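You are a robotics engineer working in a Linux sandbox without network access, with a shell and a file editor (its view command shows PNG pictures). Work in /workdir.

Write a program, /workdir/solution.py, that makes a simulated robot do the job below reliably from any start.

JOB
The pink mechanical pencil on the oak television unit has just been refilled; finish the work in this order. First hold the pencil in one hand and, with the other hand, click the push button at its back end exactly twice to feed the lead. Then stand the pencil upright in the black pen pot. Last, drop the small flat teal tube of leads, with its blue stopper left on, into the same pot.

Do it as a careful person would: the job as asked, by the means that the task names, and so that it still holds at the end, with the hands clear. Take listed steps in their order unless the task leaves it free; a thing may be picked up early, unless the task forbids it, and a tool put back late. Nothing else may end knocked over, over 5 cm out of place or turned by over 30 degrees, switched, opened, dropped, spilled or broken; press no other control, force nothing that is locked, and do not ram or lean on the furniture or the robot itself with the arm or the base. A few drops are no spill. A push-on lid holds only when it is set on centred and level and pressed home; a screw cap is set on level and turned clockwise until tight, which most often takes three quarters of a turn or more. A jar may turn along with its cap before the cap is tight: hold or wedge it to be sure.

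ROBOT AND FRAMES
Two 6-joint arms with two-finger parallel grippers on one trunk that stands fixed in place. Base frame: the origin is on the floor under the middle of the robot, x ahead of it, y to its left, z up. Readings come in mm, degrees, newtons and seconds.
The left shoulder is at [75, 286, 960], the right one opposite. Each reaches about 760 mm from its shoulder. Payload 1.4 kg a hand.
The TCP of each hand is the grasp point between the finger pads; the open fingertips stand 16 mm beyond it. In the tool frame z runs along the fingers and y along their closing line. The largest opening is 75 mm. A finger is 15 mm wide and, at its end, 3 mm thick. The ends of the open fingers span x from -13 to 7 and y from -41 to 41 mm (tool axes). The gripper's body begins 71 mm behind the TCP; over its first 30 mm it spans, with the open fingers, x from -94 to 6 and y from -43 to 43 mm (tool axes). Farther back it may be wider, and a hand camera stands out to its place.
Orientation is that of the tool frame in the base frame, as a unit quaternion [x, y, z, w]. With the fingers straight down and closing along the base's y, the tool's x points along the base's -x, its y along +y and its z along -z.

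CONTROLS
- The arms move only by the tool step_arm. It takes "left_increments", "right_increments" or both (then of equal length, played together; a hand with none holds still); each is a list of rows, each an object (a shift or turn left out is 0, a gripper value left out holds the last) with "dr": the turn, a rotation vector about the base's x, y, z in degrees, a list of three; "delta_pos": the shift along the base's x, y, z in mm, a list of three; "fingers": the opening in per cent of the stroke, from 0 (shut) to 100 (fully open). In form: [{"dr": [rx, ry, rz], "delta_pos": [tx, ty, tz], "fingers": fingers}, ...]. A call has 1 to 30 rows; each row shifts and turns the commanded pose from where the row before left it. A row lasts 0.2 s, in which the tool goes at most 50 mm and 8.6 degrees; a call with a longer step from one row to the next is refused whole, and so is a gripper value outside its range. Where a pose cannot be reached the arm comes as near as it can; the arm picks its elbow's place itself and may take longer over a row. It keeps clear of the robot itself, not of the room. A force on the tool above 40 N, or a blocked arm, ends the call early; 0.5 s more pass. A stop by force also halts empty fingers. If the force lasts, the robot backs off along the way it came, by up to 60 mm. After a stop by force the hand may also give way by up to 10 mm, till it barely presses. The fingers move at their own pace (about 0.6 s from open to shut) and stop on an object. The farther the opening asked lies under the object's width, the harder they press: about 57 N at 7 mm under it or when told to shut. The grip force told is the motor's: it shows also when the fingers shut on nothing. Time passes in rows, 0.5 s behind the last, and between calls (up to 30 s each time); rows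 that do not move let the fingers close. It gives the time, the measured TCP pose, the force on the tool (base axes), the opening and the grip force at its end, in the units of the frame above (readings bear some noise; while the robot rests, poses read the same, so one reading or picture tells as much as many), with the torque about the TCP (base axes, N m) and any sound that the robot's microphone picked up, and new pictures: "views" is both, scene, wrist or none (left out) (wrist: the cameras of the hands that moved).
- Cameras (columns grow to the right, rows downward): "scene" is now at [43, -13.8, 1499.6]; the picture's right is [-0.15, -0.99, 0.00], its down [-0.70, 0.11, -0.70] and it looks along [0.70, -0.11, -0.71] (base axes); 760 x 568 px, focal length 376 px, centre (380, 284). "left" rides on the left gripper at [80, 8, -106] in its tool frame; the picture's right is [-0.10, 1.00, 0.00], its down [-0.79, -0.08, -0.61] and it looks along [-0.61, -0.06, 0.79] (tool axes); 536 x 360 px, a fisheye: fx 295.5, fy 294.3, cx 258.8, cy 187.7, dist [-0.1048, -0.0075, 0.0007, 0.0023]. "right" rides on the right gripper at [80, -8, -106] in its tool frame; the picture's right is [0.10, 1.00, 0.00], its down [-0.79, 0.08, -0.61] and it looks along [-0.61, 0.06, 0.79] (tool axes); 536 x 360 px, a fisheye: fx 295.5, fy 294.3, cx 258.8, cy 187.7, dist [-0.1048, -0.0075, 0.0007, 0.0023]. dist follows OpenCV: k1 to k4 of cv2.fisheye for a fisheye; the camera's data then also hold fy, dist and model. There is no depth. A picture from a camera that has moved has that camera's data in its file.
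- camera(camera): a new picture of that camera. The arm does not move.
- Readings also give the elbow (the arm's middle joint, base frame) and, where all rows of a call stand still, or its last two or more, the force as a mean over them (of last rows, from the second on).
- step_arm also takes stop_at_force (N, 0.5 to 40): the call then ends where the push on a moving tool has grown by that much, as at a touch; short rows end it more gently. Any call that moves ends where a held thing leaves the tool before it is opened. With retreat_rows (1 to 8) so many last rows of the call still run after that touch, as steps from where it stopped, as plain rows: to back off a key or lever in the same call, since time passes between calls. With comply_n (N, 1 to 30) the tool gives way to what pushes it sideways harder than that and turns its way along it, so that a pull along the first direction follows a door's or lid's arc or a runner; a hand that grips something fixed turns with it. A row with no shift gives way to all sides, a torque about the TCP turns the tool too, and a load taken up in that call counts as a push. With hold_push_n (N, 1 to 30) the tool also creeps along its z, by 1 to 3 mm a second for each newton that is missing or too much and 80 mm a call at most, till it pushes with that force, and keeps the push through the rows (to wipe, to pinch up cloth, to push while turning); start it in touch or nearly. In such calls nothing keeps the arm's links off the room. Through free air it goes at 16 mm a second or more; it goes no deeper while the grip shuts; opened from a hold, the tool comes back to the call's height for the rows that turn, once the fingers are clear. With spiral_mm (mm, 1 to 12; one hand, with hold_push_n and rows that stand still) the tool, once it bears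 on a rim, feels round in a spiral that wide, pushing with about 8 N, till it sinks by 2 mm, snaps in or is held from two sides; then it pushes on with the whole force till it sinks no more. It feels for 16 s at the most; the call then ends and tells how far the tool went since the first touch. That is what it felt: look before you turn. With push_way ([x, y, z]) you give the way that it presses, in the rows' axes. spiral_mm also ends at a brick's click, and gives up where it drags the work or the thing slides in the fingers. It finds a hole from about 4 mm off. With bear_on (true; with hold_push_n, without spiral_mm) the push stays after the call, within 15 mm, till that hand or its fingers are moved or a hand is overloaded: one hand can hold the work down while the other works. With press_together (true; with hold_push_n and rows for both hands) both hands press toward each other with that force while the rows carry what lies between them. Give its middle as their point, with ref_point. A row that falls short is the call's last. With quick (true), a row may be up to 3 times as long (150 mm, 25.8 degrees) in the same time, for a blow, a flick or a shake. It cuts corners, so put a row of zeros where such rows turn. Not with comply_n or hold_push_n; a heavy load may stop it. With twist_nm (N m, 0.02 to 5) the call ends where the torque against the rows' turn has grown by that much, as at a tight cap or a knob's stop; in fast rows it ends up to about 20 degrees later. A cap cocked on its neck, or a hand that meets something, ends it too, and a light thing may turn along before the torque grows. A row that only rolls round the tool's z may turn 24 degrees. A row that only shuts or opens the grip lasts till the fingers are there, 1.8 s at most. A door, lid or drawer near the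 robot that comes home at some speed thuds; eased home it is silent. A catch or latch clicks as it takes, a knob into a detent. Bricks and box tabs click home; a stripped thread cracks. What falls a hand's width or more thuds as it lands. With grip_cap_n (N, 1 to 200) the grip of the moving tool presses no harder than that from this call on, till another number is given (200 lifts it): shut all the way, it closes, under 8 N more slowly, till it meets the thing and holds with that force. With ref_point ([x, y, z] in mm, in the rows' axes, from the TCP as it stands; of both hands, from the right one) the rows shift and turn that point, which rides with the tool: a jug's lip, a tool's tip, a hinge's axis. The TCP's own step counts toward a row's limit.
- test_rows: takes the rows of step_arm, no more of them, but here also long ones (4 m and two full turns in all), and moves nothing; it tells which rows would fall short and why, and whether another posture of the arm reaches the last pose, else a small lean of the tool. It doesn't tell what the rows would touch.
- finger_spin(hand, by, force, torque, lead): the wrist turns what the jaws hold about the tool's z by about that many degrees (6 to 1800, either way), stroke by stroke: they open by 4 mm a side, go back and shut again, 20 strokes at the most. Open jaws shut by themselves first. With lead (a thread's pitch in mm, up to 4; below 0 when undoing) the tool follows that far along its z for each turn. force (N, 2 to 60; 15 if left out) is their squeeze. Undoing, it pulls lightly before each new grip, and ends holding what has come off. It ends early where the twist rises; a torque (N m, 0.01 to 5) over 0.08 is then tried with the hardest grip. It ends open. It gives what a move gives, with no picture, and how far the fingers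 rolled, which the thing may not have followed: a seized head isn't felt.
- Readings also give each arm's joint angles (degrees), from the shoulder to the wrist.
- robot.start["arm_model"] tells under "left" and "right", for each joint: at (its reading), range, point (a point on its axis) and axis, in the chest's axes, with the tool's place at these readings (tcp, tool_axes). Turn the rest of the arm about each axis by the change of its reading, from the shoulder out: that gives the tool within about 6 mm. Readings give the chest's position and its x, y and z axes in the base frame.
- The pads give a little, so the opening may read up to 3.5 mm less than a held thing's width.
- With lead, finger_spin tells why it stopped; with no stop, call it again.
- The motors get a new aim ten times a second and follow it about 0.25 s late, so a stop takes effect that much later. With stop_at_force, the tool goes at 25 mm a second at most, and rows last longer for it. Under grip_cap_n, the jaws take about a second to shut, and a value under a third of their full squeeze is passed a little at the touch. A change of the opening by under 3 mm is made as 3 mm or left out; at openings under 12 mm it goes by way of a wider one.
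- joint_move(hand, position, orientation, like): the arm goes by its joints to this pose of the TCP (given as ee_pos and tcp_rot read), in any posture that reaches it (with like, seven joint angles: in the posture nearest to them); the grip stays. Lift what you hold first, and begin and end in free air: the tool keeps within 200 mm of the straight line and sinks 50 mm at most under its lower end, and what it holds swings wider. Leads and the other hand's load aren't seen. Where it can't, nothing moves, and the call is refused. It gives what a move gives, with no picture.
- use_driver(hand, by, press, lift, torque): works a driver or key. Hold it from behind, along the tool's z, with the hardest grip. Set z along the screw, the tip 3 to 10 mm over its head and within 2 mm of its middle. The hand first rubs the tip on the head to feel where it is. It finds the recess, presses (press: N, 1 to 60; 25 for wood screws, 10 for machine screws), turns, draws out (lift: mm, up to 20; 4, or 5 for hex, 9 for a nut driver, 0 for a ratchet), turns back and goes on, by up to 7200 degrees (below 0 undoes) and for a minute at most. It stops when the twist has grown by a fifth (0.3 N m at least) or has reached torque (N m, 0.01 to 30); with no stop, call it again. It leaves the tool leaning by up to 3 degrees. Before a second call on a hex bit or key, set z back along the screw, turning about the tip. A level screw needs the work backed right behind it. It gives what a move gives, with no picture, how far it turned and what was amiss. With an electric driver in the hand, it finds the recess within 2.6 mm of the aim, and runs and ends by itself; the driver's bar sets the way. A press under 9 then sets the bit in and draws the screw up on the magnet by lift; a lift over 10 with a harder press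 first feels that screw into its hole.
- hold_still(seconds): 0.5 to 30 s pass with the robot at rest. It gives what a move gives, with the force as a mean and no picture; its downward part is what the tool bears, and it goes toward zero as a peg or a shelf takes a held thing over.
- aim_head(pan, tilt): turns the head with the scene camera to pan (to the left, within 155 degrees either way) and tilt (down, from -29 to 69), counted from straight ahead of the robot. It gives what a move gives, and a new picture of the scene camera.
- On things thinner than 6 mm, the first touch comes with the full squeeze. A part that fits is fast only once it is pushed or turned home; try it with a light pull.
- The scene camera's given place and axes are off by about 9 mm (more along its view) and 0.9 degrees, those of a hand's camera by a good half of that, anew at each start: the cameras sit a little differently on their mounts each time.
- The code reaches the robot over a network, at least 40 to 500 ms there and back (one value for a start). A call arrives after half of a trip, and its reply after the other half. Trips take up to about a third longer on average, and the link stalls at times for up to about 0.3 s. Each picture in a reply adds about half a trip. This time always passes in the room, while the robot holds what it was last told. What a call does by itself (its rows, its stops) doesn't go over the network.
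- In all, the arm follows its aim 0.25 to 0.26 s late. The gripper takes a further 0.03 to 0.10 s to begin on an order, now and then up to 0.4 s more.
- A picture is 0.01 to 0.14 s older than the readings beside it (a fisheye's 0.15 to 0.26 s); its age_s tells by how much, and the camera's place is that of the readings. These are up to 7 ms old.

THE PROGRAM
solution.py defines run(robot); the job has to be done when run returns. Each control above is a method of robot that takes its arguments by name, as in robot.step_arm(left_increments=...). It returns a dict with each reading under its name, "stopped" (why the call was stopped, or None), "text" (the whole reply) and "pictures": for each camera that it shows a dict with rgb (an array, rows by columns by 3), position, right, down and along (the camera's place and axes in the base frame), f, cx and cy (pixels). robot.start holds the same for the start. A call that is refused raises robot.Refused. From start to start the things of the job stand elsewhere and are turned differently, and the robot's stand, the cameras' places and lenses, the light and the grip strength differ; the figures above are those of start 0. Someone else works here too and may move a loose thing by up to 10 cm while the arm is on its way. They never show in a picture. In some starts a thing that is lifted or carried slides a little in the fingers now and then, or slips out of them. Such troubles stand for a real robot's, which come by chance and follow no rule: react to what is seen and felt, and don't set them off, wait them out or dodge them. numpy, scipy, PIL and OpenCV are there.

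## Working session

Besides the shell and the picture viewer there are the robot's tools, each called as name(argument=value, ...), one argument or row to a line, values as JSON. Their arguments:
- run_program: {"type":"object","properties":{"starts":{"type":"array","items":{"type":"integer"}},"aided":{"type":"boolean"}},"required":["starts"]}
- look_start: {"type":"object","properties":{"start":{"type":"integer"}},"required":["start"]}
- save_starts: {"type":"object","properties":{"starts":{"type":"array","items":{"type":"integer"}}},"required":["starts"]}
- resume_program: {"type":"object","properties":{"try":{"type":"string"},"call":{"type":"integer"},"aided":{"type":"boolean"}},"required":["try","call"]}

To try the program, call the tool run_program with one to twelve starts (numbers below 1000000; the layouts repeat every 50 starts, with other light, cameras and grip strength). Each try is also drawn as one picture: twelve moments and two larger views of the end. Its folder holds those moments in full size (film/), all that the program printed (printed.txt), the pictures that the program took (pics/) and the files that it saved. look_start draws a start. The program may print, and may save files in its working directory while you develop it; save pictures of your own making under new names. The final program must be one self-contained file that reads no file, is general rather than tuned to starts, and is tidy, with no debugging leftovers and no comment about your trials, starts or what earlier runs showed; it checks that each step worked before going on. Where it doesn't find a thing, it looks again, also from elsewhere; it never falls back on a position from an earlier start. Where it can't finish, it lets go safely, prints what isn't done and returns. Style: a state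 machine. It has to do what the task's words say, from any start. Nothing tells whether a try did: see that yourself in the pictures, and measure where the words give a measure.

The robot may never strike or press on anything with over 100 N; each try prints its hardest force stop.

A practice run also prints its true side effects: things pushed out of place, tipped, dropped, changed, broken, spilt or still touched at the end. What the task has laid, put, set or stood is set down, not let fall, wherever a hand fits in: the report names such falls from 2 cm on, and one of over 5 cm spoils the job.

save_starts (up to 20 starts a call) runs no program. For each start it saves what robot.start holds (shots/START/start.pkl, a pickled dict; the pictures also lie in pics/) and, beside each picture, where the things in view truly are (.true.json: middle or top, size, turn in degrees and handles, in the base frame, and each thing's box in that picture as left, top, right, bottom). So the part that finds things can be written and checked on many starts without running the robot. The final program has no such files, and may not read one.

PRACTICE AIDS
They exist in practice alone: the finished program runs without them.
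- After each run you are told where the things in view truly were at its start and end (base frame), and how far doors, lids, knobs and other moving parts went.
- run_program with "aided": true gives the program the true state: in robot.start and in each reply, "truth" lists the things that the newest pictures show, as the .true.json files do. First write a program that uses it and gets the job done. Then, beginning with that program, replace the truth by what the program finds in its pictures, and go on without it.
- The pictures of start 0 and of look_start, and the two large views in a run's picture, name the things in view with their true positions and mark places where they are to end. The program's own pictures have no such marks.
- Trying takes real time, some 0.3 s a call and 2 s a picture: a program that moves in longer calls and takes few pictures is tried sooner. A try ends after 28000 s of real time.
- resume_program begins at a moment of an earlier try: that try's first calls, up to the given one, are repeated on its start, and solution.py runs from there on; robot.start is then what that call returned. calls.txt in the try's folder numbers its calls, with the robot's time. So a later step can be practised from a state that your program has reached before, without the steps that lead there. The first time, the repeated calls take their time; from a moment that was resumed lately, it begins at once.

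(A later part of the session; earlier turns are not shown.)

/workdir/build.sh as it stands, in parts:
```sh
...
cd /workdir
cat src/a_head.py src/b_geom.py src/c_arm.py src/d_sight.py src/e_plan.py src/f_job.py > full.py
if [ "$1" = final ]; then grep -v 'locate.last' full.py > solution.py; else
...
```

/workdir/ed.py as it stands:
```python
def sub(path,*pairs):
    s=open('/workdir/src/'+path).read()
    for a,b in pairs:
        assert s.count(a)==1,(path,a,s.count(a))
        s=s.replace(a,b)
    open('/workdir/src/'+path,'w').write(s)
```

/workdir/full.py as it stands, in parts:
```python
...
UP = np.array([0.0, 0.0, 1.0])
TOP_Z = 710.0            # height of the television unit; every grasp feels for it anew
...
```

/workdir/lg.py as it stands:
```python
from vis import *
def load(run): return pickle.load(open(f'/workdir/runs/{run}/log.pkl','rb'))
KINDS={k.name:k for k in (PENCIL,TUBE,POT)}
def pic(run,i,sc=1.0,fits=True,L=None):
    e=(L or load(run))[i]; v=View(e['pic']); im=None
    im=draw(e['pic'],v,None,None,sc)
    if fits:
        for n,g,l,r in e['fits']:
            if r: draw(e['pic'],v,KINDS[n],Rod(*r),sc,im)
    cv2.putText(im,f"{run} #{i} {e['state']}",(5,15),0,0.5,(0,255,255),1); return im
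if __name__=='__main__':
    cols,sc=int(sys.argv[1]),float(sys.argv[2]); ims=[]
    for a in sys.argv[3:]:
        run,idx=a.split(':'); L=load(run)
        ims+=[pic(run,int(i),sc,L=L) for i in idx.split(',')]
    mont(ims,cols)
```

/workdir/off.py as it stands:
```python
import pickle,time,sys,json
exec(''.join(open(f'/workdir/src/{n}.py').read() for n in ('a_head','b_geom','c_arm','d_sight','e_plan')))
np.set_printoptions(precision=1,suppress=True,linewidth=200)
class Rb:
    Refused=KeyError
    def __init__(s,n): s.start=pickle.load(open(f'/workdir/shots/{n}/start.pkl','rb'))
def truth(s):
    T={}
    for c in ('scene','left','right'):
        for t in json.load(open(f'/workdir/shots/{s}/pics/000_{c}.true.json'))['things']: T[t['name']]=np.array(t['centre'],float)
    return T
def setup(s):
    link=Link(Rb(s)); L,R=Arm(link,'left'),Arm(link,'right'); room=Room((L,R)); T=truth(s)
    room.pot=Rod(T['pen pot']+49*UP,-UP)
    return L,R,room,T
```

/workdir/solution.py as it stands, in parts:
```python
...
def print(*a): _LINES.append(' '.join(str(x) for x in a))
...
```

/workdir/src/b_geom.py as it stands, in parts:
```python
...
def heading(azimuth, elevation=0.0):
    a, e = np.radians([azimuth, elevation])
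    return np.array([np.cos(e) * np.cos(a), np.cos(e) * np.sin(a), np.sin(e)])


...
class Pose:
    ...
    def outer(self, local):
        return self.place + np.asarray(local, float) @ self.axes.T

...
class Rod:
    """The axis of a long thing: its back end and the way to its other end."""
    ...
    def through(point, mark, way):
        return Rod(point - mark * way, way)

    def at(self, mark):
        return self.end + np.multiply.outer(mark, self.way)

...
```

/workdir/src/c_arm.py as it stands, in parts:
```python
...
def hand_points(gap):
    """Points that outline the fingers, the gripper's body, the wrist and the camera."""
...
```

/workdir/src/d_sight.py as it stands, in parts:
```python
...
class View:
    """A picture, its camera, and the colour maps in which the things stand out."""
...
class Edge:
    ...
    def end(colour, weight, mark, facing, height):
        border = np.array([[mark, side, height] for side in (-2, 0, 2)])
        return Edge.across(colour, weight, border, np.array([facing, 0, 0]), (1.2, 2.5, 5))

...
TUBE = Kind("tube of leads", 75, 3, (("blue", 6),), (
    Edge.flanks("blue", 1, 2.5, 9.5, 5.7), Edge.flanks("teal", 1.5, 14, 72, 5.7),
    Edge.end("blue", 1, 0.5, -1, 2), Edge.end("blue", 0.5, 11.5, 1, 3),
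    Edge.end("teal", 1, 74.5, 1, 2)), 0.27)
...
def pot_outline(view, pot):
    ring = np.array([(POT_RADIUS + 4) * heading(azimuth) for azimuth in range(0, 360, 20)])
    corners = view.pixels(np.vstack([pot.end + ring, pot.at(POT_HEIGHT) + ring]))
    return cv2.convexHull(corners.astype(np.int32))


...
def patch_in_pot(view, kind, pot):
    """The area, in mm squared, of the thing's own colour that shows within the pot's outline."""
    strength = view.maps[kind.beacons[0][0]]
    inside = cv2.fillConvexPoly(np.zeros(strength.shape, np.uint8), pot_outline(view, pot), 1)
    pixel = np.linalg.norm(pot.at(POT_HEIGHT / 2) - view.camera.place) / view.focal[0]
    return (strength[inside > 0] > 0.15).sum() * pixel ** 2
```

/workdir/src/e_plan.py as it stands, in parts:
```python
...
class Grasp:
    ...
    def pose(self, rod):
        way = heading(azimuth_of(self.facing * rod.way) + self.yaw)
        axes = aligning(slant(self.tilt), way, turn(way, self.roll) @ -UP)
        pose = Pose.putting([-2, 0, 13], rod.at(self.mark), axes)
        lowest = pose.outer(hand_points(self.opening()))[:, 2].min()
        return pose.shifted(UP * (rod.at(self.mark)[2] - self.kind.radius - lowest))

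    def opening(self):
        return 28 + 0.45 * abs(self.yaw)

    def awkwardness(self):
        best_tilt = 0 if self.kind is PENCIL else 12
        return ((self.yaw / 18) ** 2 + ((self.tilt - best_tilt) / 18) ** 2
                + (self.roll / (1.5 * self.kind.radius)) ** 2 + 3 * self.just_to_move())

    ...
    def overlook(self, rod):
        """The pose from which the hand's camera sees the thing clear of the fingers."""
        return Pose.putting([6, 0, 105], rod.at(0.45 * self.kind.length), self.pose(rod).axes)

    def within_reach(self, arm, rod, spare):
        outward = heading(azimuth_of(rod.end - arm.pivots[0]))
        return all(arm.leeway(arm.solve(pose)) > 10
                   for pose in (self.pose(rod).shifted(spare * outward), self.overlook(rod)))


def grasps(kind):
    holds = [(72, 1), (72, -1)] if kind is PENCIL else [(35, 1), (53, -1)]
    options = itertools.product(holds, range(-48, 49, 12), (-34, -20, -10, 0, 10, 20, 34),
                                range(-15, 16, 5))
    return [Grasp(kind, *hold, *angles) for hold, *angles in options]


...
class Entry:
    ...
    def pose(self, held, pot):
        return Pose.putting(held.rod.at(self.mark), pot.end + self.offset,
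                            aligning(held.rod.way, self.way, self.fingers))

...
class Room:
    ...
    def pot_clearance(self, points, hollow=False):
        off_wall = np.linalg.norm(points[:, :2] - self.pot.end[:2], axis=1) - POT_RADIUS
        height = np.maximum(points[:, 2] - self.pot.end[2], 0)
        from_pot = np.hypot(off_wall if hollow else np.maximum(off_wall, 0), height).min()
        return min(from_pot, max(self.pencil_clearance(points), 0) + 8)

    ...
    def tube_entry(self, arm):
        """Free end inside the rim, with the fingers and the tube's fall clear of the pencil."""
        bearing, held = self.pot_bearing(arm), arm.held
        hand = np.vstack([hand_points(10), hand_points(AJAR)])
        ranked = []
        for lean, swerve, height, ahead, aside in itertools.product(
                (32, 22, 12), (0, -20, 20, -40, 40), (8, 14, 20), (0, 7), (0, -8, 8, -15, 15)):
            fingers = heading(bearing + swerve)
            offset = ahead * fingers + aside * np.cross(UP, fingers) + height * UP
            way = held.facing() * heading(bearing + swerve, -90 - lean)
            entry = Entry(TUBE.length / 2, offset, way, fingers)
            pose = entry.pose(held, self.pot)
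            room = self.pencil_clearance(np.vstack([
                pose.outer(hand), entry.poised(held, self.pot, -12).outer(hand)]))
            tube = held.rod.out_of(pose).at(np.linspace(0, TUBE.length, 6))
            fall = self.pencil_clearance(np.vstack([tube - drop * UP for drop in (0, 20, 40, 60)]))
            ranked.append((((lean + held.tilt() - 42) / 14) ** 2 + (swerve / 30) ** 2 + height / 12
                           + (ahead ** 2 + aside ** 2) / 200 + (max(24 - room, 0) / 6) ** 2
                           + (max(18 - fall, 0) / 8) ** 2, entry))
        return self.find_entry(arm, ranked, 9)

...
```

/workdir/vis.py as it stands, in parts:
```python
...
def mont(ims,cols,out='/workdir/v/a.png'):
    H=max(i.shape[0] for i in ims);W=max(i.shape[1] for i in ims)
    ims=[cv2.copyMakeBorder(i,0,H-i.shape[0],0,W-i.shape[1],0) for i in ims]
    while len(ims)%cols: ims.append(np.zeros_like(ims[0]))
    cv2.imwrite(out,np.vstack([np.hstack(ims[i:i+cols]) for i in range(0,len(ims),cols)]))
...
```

```bash
cd /workdir; sed -n '/== drop_tube/,/Setback/p' runs/028_start319/log.txt | grep -v 'swing' | cut -c1-170 | head -40; grep TRUTH runs/028_start319/log.txt
```

```text
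== drop_tube t=223.2 clicks 2
    see#30 left tube of leads [70 70 70 70 63 63] end [550.3 212.9 904.3] way [-78  15 -61] err [ 5.6 -6.3  5.1] tool [-33.5  -5.6  14.3] [100   2   5]
    see#30 left pen pot [58 58 58 58 33 33] end [659.  200.8 815.4] way [   1   -1 -100] err [11.7 -9.6  7.4] tool [-71.9  -0.2 149.8] [56 -1 83]
  find_entry -> {'mark': 37.5, 'offset': array([-1.3, -7.9,  8. ]), 'way': array([-0.5,  0.1, -0.8]), 'fingers': array([ 1. , -0.2,  0. ])}
    see#31 left tube of leads [66 66 66 66 66 49] end [687.2 185.4 907. ] way [-57  12 -81] err [-1.5 -6.7 11. ] tool [-31.3  -6.8  12.9] [100   5  -3]
  find_entry -> {'mark': 37.5, 'offset': array([ -2.4, -14.8,   8. ]), 'way': array([-0.5,  0.1, -0.8]), 'fingers': array([ 1. , -0.2,  0. ])}
  slide left at [662.5 190.1 848.6] trail [ -2.7   1.9 -10.8] gap 10.9 q [ 10  47  89 -16  91   4]
    see#32 left pen pot [33 33 33 32 31 25] end [662.6 202.4 815.9] way [   3   -3 -100] err [15.9 -8.9  8. ] tool [28.6 13.7 14.7] [85  2 53]
  slide left at [653.3 192.6 834.5] trail [-1.9  3.  -7.8] gap 10.9 q [ 10  47  93 -19  91   4]
  set_fingers left at [653.4 192.7 834.5] trail [-2.   2.9 -7.8] gap 21.8 q [ 10  47  93 -20  91   3]
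  slide left at [651.1 192.5 857.2] trail [ 2.4  1.4 10. ] gap 21.8 q [ 10  44  93 -16  91   3]
  slide left at [593.  201.7 907.4] trail [-4.5  0.1  1.2] gap 21.8 q [ 11  27 108 -15  91   3]
== check_pot t=249.2 clicks 2
    see#33 left pen pot [67 67 67 67 67 31] end [657.7 201.5 814.7] way [   2   -2 -100] err [10.8 -9.5  6.8] tool [-34.5  -0.  138. ] [56 -2 83]
    see#33 left pencil [74 74 74 74 74 50] end [674.1 241.7 852.4] way [ -9 -22 -97] err [ 15.4 -10.2   2.6] tool [-64.3  42.2 112.9] [ 60 -23  77]
    patch#33 pencil 339
    patch#33 tube of leads 0
    see#34 left pen pot [64 64 64 64 64 59] end [653.1 201.3 814.8] way [   3   -4 -100] err [  6.6 -10.7   6.9] tool [-29.1  -1.7 136.4] [44 -2 90]
    see#34 left pencil [63 63 63 63 41 34] end [667.9 237.6 852.6] way [ -7 -20 -98] err [ 10.8 -12.9   2.4] tool [-40.   36.9  99.5] [ 42 -21  89]
    patch#34 pencil 422
    patch#34 tube of leads 15
    see#35 left pen pot [63 63 63 63 63 63] end [659.5 201.6 811.3] way [   2   -2 -100] err [12.6 -9.6  3.3] tool [-44.9  -2.7 141.8] [45 -4 89]
    see#35 left pencil [66 66 66 66 45 41] end [665.8 241.8 854.5] way [ -4 -23 -97] err [ 10.4 -11.    4.6] tool [-79.5  34.7 111.5] [ 54 -22  81]
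    patch#35 pencil 303
    patch#35 tube of leads 7
== survey t=261.0 clicks 2
    see#36 scene pen pot [32 32 32 32 32  6] end [627.8 207.9 805.6] way [   1    1 -100] err [-19.5  -1.8  -2.4]
    see#36 scene tube of leads [0] NONE
    see#37 left pen pot [66 66 66 66 66 33] end [658.6 198.7 815.1] way [   2   -3 -100] err [ 11.7 -12.9   7.1] tool [-79.5  -0.7 147.8] [54 -2 84]
    see#37 left pencil [71 71 71 71 71 48] end [671.4 238.4 854.8] way [ -7 -21 -97] err [ 14.  -13.3   4.8] tool [-106.9   40.4  118.2] [ 57 -22  79]
    patch#37 pencil 356
    patch#37 tube of leads 0
    see#38 left pen pot [64 64 64 64 64 25] end [653.9 200.8 814.4] way [   2   -3 -100] err [  7.1 -10.8   6.4] tool [-26.4  -1.  135.6] [44 -1 90]
    see#38 left pencil [63 63 63 63 63 34] end [666.5 238.2 853.4] way [ -5 -20 -98] err [ 10.4 -12.7   3.1] tool [-35.7  36.8  96. ] [ 40 -19  89]
    patch#38 pencil 424
    patch#38 tube of leads 15
    see#39 left pen pot [62 62 62 62 62 32] end [659.4 201.5 811.8] way [   3   -3 -100] err [ 12.9 -10.    3.9] tool [-36.    1.4 140.5] [46 -4 89]
    see#39 left pencil [65 65 65 65 45 44] end [660.1 239.6 858.2] way [ -1 -21 -98] err [  7.5 -12.    8. ] tool [-67.8  37.7 104.9] [ 52 -20  83]
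    patch#39 pencil 289
    patch#39 tube of leads 6
TRUTH {'mechanical pencil': ([652.0, 235.0, 774.0], 11), 'pen pot': ([648.0, 210.0, 759.0], 0), 'lead tube': ([648.0, 208.0, 736.0], 63), 'lead tube cap': ([667.0, 232.0, 752.0], 63)}
```

```bash
cd /workdir; python3 - <<'P'
from lg import *
ims=[]
def cr(r,i,box,sc):
    im=load(r)[i]['pic']['rgb'][box[1]:box[3],box[0]:box[2]]; im=cv2.resize(cv2.cvtColor(im,cv2.COLOR_RGB2BGR),None,fx=sc,fy=sc,interpolation=cv2.INTER_CUBIC)
    cv2.putText(im,f'{r} {i}',(5,15),0,0.5,(0,255,255),1); ims.append(im)
for i in (28,29,30): cr('028_start317',i,(170,60,350,240),2.5)
cr('028_start104',29,(170,60,350,240),2.5); cr('028_start320',27,(170,60,350,240),2.5); cr('028_start316',26,(170,60,350,240),2.5)
for i in (33,34,35): cr('028_start319',i,(180,0,360,180),2.5)
mont(ims,3)
P
```

```text
(no output)
```

View /workdir/v/a.png

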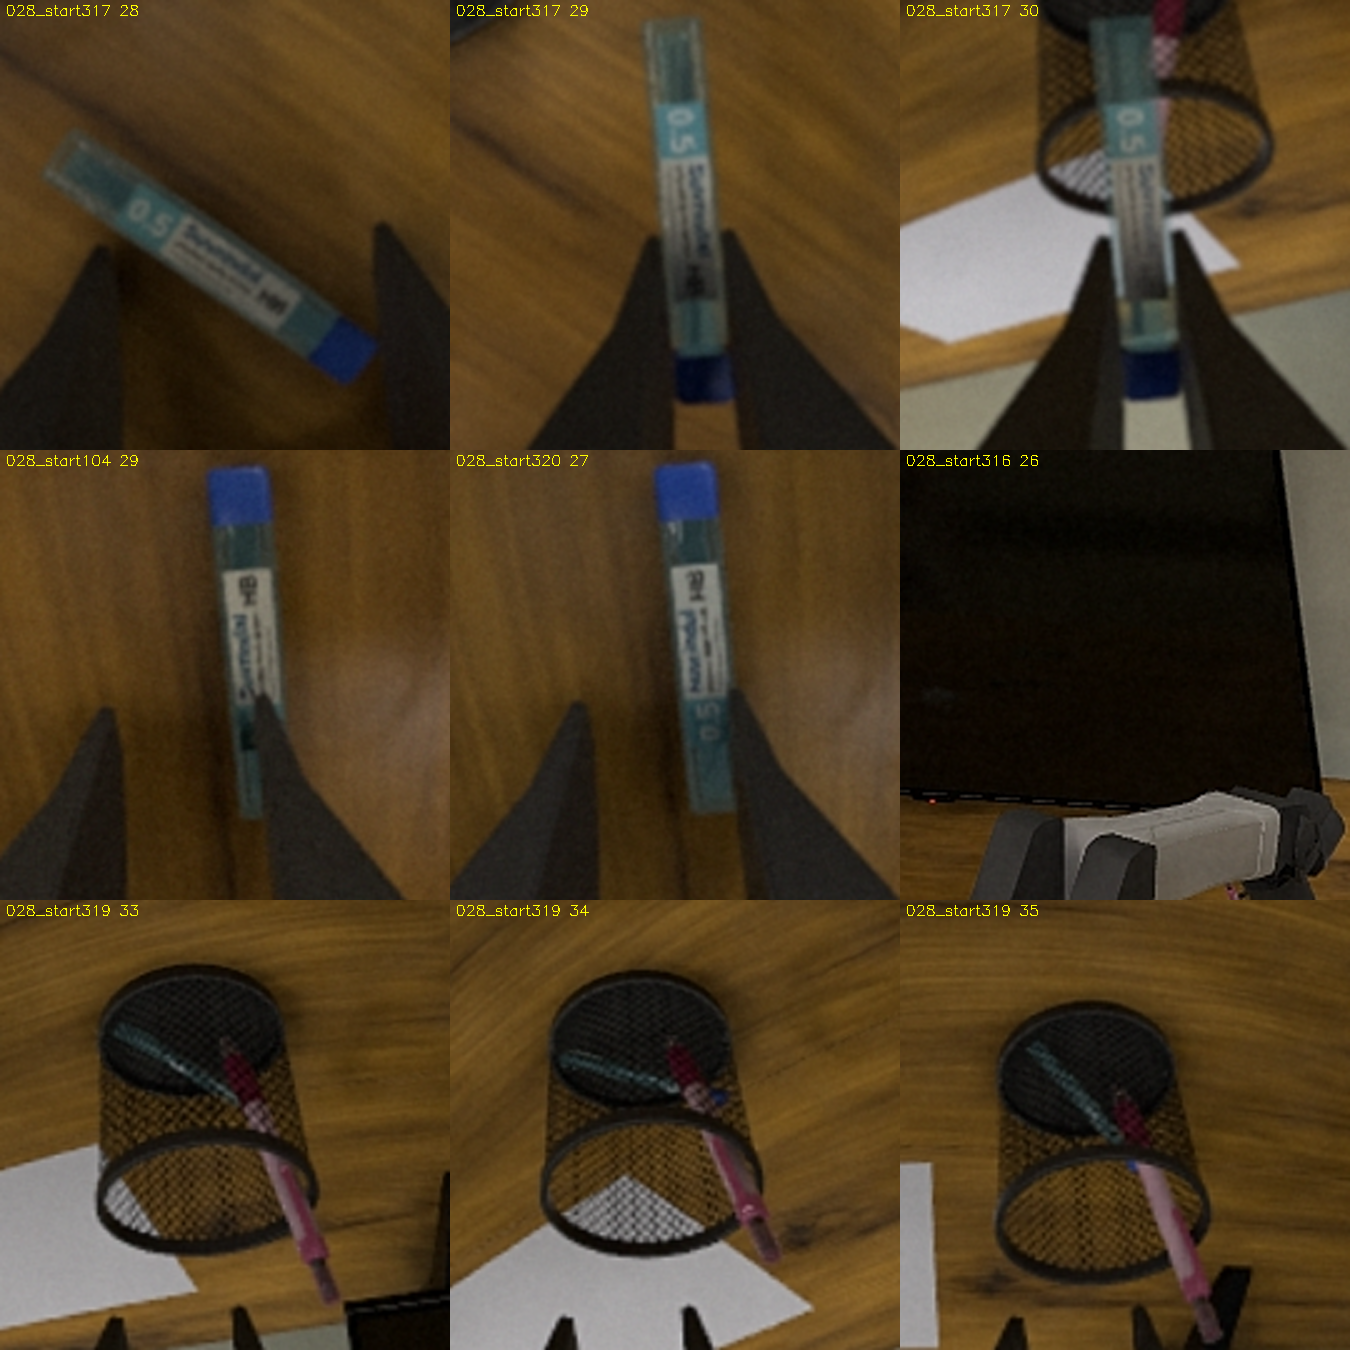

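```bash
cd /workdir; grep -h -o '"name": "fine pencil lead", "centre": [^]]*]' shots/17/pics/*.true.json shots/217/pics/*.true.json shots/267/pics/*.true.json 2>/dev/null| sort | uniq -c | head; python3 - <<'P'
import pickle
L=pickle.load(open('/workdir/runs/028_start317/log.pkl','rb'))
for i,e in enumerate(L):
    t=e['truth'].get('fine pencil lead'); 
    if i in (0,1,2,3,24,26,28,29,33): print(i,e['state'],t and t['centre'])
P
awk '$2>190 && $2<209' runs/028_start317/calls.txt | tr '\n' ';'; echo; awk '$2>180 && $2<197' runs/023_start315/calls.txt | tr '\n' ';'
cat > x2.py <<'P'
CAP=12
def run(robot):
    def st(tag,o): print(tag,o['left_finger_gap'],o['left_grasp_force'],o.get('heard'))
    Z=[{'delta_pos':[0,0,0]}]
    st('ajar',robot.step_arm(left_increments=[{'fingers':25,'delta_pos':[0,0,-3]}]+Z,grip_cap_n=CAP))
    st('shut',robot.step_arm(left_increments=[{'fingers':0}]+Z*3))
    st('lift',robot.step_arm(left_increments=[{'delta_pos':[0,0,8]}]*6+Z))
    for c in (16,20,25,30,40,200): st(c,robot.step_arm(left_increments=[{'fingers':0}]+Z*3,grip_cap_n=c))
P
cp x2.py solution.py
```

```text
0 survey None
1 fetch None
2 fetch None
3 fetch None
24 survey [550.0, 15.0, 712.0]
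26 fetch [550.0, 15.0, 712.0]
28 fetch [550.0, 15.0, 712.0]
29 fetch [406.0, 108.0, 710.0]
33 check_pot [406.0, 108.0, 710.0]
91 190.7 s step_arm;92 192.2 s step_arm;93 193.8 s step_arm;94 193.9 s camera;95 196.0 s step_arm;96 197.2 s step_arm;97 198.4 s step_arm;98 199.6 s step_arm;99 200.8 s step_arm;100 200.8 s camera;101 202.2 s step_arm;102 203.6 s step_arm;103 205.8 s step_arm;104 208.0 s step_arm;105 208.0 s camera;
83 182.3 s step_arm;84 184.0 s step_arm;85 184.1 s camera;86 186.3 s step_arm;87 187.5 s step_arm;88 188.8 s step_arm;89 188.9 s camera;90 190.3 s step_arm;91 192.0 s step_arm;92 194.2 s step_arm;93 196.4 s step_arm;94 196.5 s camera;
```

```bash
cd /workdir; python3 - <<'P'
import json,glob,collections
C=collections.Counter()
for f in glob.glob('shots/*/pics/*.true.json'):
    for t in json.load(open(f))['things']:
        if 'lead' in t['name'] and 'tube' not in t['name']: C[(t['name'],t['centre'][2],tuple(t['size']))]+=1
print(C)
for f in sorted(glob.glob('runs/028_start317/pics/*.true.json')):
    print(f[-22:],[ (t['centre'],t['size'][2]) for t in json.load(open(f))['things'] if t['name']=='fine pencil lead'])
P
ls runs/028_start317/pics | head -5; python3 - <<'P'
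import pickle,glob
for f in sorted(glob.glob('/workdir/runs/0[12]*/log.pkl')):
    s={tuple(e['truth']['fine pencil lead']['centre']) for e in pickle.load(open(f,'rb')) if e['truth'].get('fine pencil lead',{}).get('centre',[0,0,0])[2] in (709,710,711)}
    if s: print(f,s)
P
```

```text
Counter()
000_left.json
000_left.png
000_right.json
000_right.png
000_scene.json
/workdir/runs/013_start17/log.pkl {(545.0, 13.0, 710.0)}
/workdir/runs/028_start317/log.pkl {(406.0, 108.0, 710.0)}
```

resume_program(
  try="028_start317",
  call=100,
)

```text
start 317: the program ran to its end; ended at 215 s after 9 calls; force stops 0; side effects: lead tube is still touched; picture: runs/029_start317/film.png
truly, at the start (base frame, mm): mechanical pencil middle [550.0, -161.0, 716.0], turned 0.0 degrees; pen pot middle [601.0, 105.0, 759.0], turned -2.0 degrees; lead tube middle [550.0, 14.0, 713.0], turned 0.0 degrees
truly, at the end (base frame, mm): mechanical pencil middle [605.0, 110.0, 764.0], turned -86.0 degrees; pen pot middle [602.0, 105.0, 759.0], turned -2.0 degrees; lead tube middle [555.0, 19.0, 740.0], turned -49.0 degrees; lead tube cap middle [529.0, -4.0, 741.0], turned -49.0 degrees; book middle [492.0, -2.0, 487.0], turned -90.0 degrees; book middle [492.0, 34.0, 487.0], turned -90.0 degrees; book middle [492.0, -38.0, 487.0], turned -90.0 degrees; book middle [492.0, 70.0, 487.0], turned -90.0 degrees; book middle [492.0, -74.0, 487.0], turned -90.0 degrees; paper sheet middle [829.0, -105.0, 710.0], its own corners [[721.0, 41.0, 710.0], [728.0, -256.0, 710.0], [938.0, -250.0, 710.0], [931.0, 47.0, 710.0]], 100% lying open; notebook middle [503.0, 239.0, 402.0], turned -90.0 degrees; notebook middle [502.0, 240.0, 389.0], turned -89.0 degrees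; notebook middle [502.0, 240.0, 376.0], turned -91.0 degrees
truly, parts that move: top grey drawer slides from 0 (shut) to 400 (open) mm: 0 at the start, 0 to 0 on the way, 0 at the end; wood door turns from 0 (shut) to 100 (open) degrees: 0 at the start, 0 to 0 on the way, 0 at the end
ajar 38.1 0.1 None
shut 11.2 21.0 None
lift 11.2 21.0 None
16 11.2 21.3 None
20 11.2 21.3 None
25 11.1 25.3 None
30 11.1 26.1 None
40 11.0 31.3 None
200 10.8 54.4 None
```

resume_program(
  try="023_start315",
  call=89,
)

```text
start 315: the program ran to its end; ended at 203 s after 9 calls; force stops 0; side effects: lead tube is still touched; lead tube/cap is still touched; picture: runs/030_start315/film.png
truly, at the start (base frame, mm): mechanical pencil middle [450.0, -111.0, 716.0], turned 0.0 degrees; pen pot middle [570.0, 195.0, 759.0], turned -76.0 degrees; lead tube middle [450.0, 64.0, 713.0], turned 0.0 degrees
truly, at the end (base frame, mm): mechanical pencil middle [664.0, 195.0, 773.0], turned -163.0 degrees; pen pot middle [666.0, 174.0, 759.0], turned -82.0 degrees; lead tube middle [446.0, 69.0, 735.0], turned 0.0 degrees; lead tube cap middle [446.0, 35.0, 735.0], turned 0.0 degrees; paper sheet middle [729.0, -55.0, 710.0], its own corners [[621.0, 91.0, 710.0], [628.0, -206.0, 710.0], [838.0, -200.0, 710.0], [831.0, 97.0, 710.0]], 100% lying open; notebook middle [403.0, 289.0, 402.0], turned -90.0 degrees; notebook middle [402.0, 290.0, 389.0], turned -89.0 degrees; notebook middle [402.0, 290.0, 376.0], turned -91.0 degrees
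truly, parts that move: top grey drawer slides from 0 (shut) to 400 (open) mm: 0 at the start, 0 to 0 on the way, 0 at the end; wood door turns from 0 (shut) to 100 (open) degrees: 0 at the start, 0 to 0 on the way, 0 at the end
ajar 18.3 0.1 None
shut 11.4 15.8 pop
lift 11.4 16.1 None
16 11.4 16.1 None
20 11.4 21.0 None
25 11.4 21.3 None
30 11.2 32.0 None
40 11.2 32.3 None
200 11.0 53.6 None
```

```bash
cd /workdir; python3 - <<'P'
from ed import sub
sub('e_plan.py',("[(35, 1), (53, -1)]","[(42, 1), (53, -1)]"),("return 28 + 0.45 * abs(self.yaw)","return 42 + 0.3 * abs(self.yaw)"),("(8, 14, 20), (0, 7)","(10, 17, 24), (0, 7)"))
P
cat > t16.py <<'P'
from off import *
for s in (6,8,17,19,24,31,33,35,41,14):
    L,R,room,T=setup(s)
    tube=Rod.through(T['lead tube'],39.5,heading(90)); tube.end[2]=TOP_Z+3
    print(s,'d',(room.pot.end-T['lead tube'])[:2])
    for arm in (L,R):
        best={}
        for g in grasps(TUBE):
            hand=hand_points(g.opening()); r=min(room.pot_clearance(g.pose(tube).outer(hand)),room.pot_clearance(g.overlook(tube).outer(hand)))
            if r>8: best.setdefault(abs(g.yaw),[]).append((g.awkwardness()+(max(27-r,0)/7)**2,r,g))
        out=[]
        for y in sorted(best):
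            o=next((o for o in sorted(best[y],key=lambda o:o[0]) if o[2].within_reach(arm,tube,8)),None)
            if o: g=o[2]; out.append(f'({g.facing},{g.yaw},{g.tilt},{g.roll}) r{o[1]:.0f} c{o[0]:.1f}')
        print('   ',arm.side[0],' '.join(out))
P
python3 t16.py
```

```text
6 d [87. 87.]
    l (1,0,0,-10) r48 c5.4 (1,-12,0,-10) r31 c5.8 (1,-24,0,-5) r17 c5.5 (1,-36,10,-5) r34 c5.2 (1,-48,10,0) r30 c7.1
    r (-1,0,-34,10) r45 c14.5 (1,12,34,-10) r55 c6.9 (-1,-24,-34,0) r42 c11.3 (-1,-36,-34,0) r49 c13.5 (-1,-48,-34,0) r51 c16.6
8 d [89. 44.]
    l (1,0,0,-10) r27 c5.4 (1,-12,0,-10) r28 c5.8 (1,-24,0,-5) r21 c4.2 (1,-36,10,-5) r31 c5.2 (1,-48,10,0) r26 c7.2
    r (-1,0,-34,10) r25 c14.6 (1,12,34,-10) r32 c6.9 (-1,-24,-34,5) r19 c13.9 (-1,-36,-34,0) r23 c13.9 (-1,-48,-34,0) r32 c16.6
17 d [51. 91.]
    l (1,0,-10,-10) r9 c16.4 (1,-12,0,-15) r22 c12.6 (1,-24,10,-15) r34 c12.9 (1,-36,10,-10) r28 c9.0 (1,-48,10,-5) r27 c8.4
    r (-1,0,-34,5) r25 c10.8 (1,12,10,-10) r39 c5.4 (-1,-24,-34,0) r35 c11.3 (-1,-36,-34,0) r36 c13.5 (-1,-48,-34,0) r34 c16.6
19 d [95. 94.]
    l (1,0,0,-5) r46 c1.7 (1,-12,0,-5) r28 c2.1 (1,-24,10,-5) r38 c3.0 (1,-36,10,0) r32 c4.0 (1,-48,20,5) r58 c8.5
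    r 
24 d [85. 48.]
    l (1,0,0,-5) r20 c2.6 (1,-12,10,-5) r31 c1.7 (1,-24,10,-5) r32 c3.0 (1,-36,10,0) r25 c4.1 (1,-48,10,0) r25 c7.2
    r (-1,0,-20,10) r18 c12.8 (1,12,34,0) r29 c1.9 (1,24,20,-10) r25 c7.0 (1,36,0,-10) r22 c9.9 (-1,-48,-34,0) r32 c16.6
31 d [ 69. 141.]
    l (1,0,-10,-10) r26 c9.4 (1,12,-20,-5) r41 c7.8 (1,24,-20,-5) r61 c9.2 (1,-36,10,-10) r46 c9.0 (1,-48,10,-5) r42 c8.4
    r (-1,0,-34,5) r71 c10.8 (1,12,10,-10) r74 c5.4 (-1,-24,-34,0) r79 c11.3 (-1,-36,-34,0) r78 c13.5 (-1,-48,-34,0) r71 c16.6
33 d [109.  36.]
    l (-1,0,10,0) r24 c0.2 (-1,-12,10,5) r24 c1.9 (1,-24,0,-5) r38 c3.5 (1,-36,10,-5) r39 c5.2 (1,-48,10,0) r28 c7.1
    r (-1,0,-34,10) r43 c14.5 (1,12,34,-10) r48 c6.9 (-1,-24,-34,0) r28 c11.3 (-1,-36,-34,0) r34 c13.5 (-1,-48,-34,0) r38 c16.6
35 d [96. 46.]
    l (1,0,0,0) r22 c0.9 (1,-12,10,0) r35 c0.5 (1,-24,10,0) r29 c1.8 (1,-36,10,0) r27 c4.0 (1,-48,10,0) r27 c7.1
    r (-1,0,-34,5) r25 c10.9 (-1,-12,-34,5) r24 c11.4 (-1,-24,-34,0) r22 c11.8 (-1,-36,-34,0) r29 c13.5 (-1,-48,-34,0) r36 c16.6
41 d [ 19. 125.]
    l (1,0,10,-10) r37 c5.0 (1,-12,10,-5) r32 c1.7 (1,-24,10,-5) r30 c3.0 (1,-36,10,0) r31 c4.0 (1,-48,10,0) r36 c7.1
    r (-1,0,-34,0) r49 c9.5 (1,12,34,0) r68 c1.9 (1,24,10,-10) r48 c6.7 (1,36,0,-10) r49 c9.4 (-1,-48,-34,0) r36 c16.6
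14 d [ 95. 107.]
    l (1,0,0,-5) r46 c1.7 (1,-12,10,-5) r48 c1.7 (1,-24,10,-5) r41 c3.0 (1,-36,10,0) r37 c4.0 (1,-48,10,0) r37 c7.1
    r (-1,0,-34,0) r49 c9.5 (1,12,34,0) r75 c1.9 (1,24,10,-10) r72 c6.7 (1,36,0,-10) r65 c9.4 (-1,-48,-34,0) r68 c16.6
```

```bash
cd /workdir; cat > t17.py <<'P'
from lg import *
import glob,os
rows=[]
for d in sorted(glob.glob('/workdir/runs/0[12]*/log.pkl')):
    run=d.split('/')[-2]
    if run<'016': continue
    for i,e in enumerate(load(run)[:45]):
        F={n:r for n,g,l,r in e['fits']}
        if e['state']!='check_pot' or not F.get('pen pot'): continue
        T=e['truth']; inside=np.linalg.norm((np.array(T['lead tube']['centre'])-T['pen pot']['centre'])[:2])<40
        v=View(e['pic']); pot=Rod(F['pen pot'][0],-UP)
        sm=cv2.GaussianBlur(e['pic']['rgb'].astype(np.float32),(0,0),1.2); R,G,B=np.log(sm+8).transpose(2,0,1)
        m=cv2.fillConvexPoly(np.zeros(R.shape,np.uint8),pot_outline(v,pot),1)>0
        sm=cv2.GaussianBlur(e['pic']['rgb'].astype(np.float32),(0,0),0.7); r,g,b=np.log(sm+8).transpose(2,0,1)
        px=(np.linalg.norm(pot.at(49)-v.camera.place)/v.focal[0])**2
        rows.append((run,i,inside,[patch_in_pot(v,TUBE,pot)]+[(x[m]>t).sum()*px for x,t in ((g-r,.12),(g-r,.16),(g-r,.2),(G-R,.1),(G-R,.14),(g+b-2*r,.3),(g+b-2*r,.4))]))
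for ins in (False,True):
    A=np.array([r[3] for r in rows if r[2]==ins]); print(ins,len(A))
    for q in ((50,90,100) if not ins else (0,5,25,50)): print('  ',q,np.percentile(A,q,axis=0).round())
print([(r[0],r[1],np.round(r[3]).astype(int).tolist()) for r in rows if not r[2] and r[3][2]>10])
P
python3 t17.py
```

```text
False 35
   50 [0. 0. 0. 0. 0. 0. 0. 0.]
   90 [0. 6. 0. 0. 0. 0. 0. 0.]
   100 [ 0. 22.  2.  0.  7.  0.  2.  0.]
True 38
   0 [ 0. 83. 50. 37. 88. 52. 84. 35.]
   5 [  2. 198. 143.  69. 223. 154. 137.  74.]
   25 [ 50. 286. 223. 147. 317. 239. 231. 171.]
   50 [157. 328. 256. 177. 358. 272. 277. 210.]
[]
```

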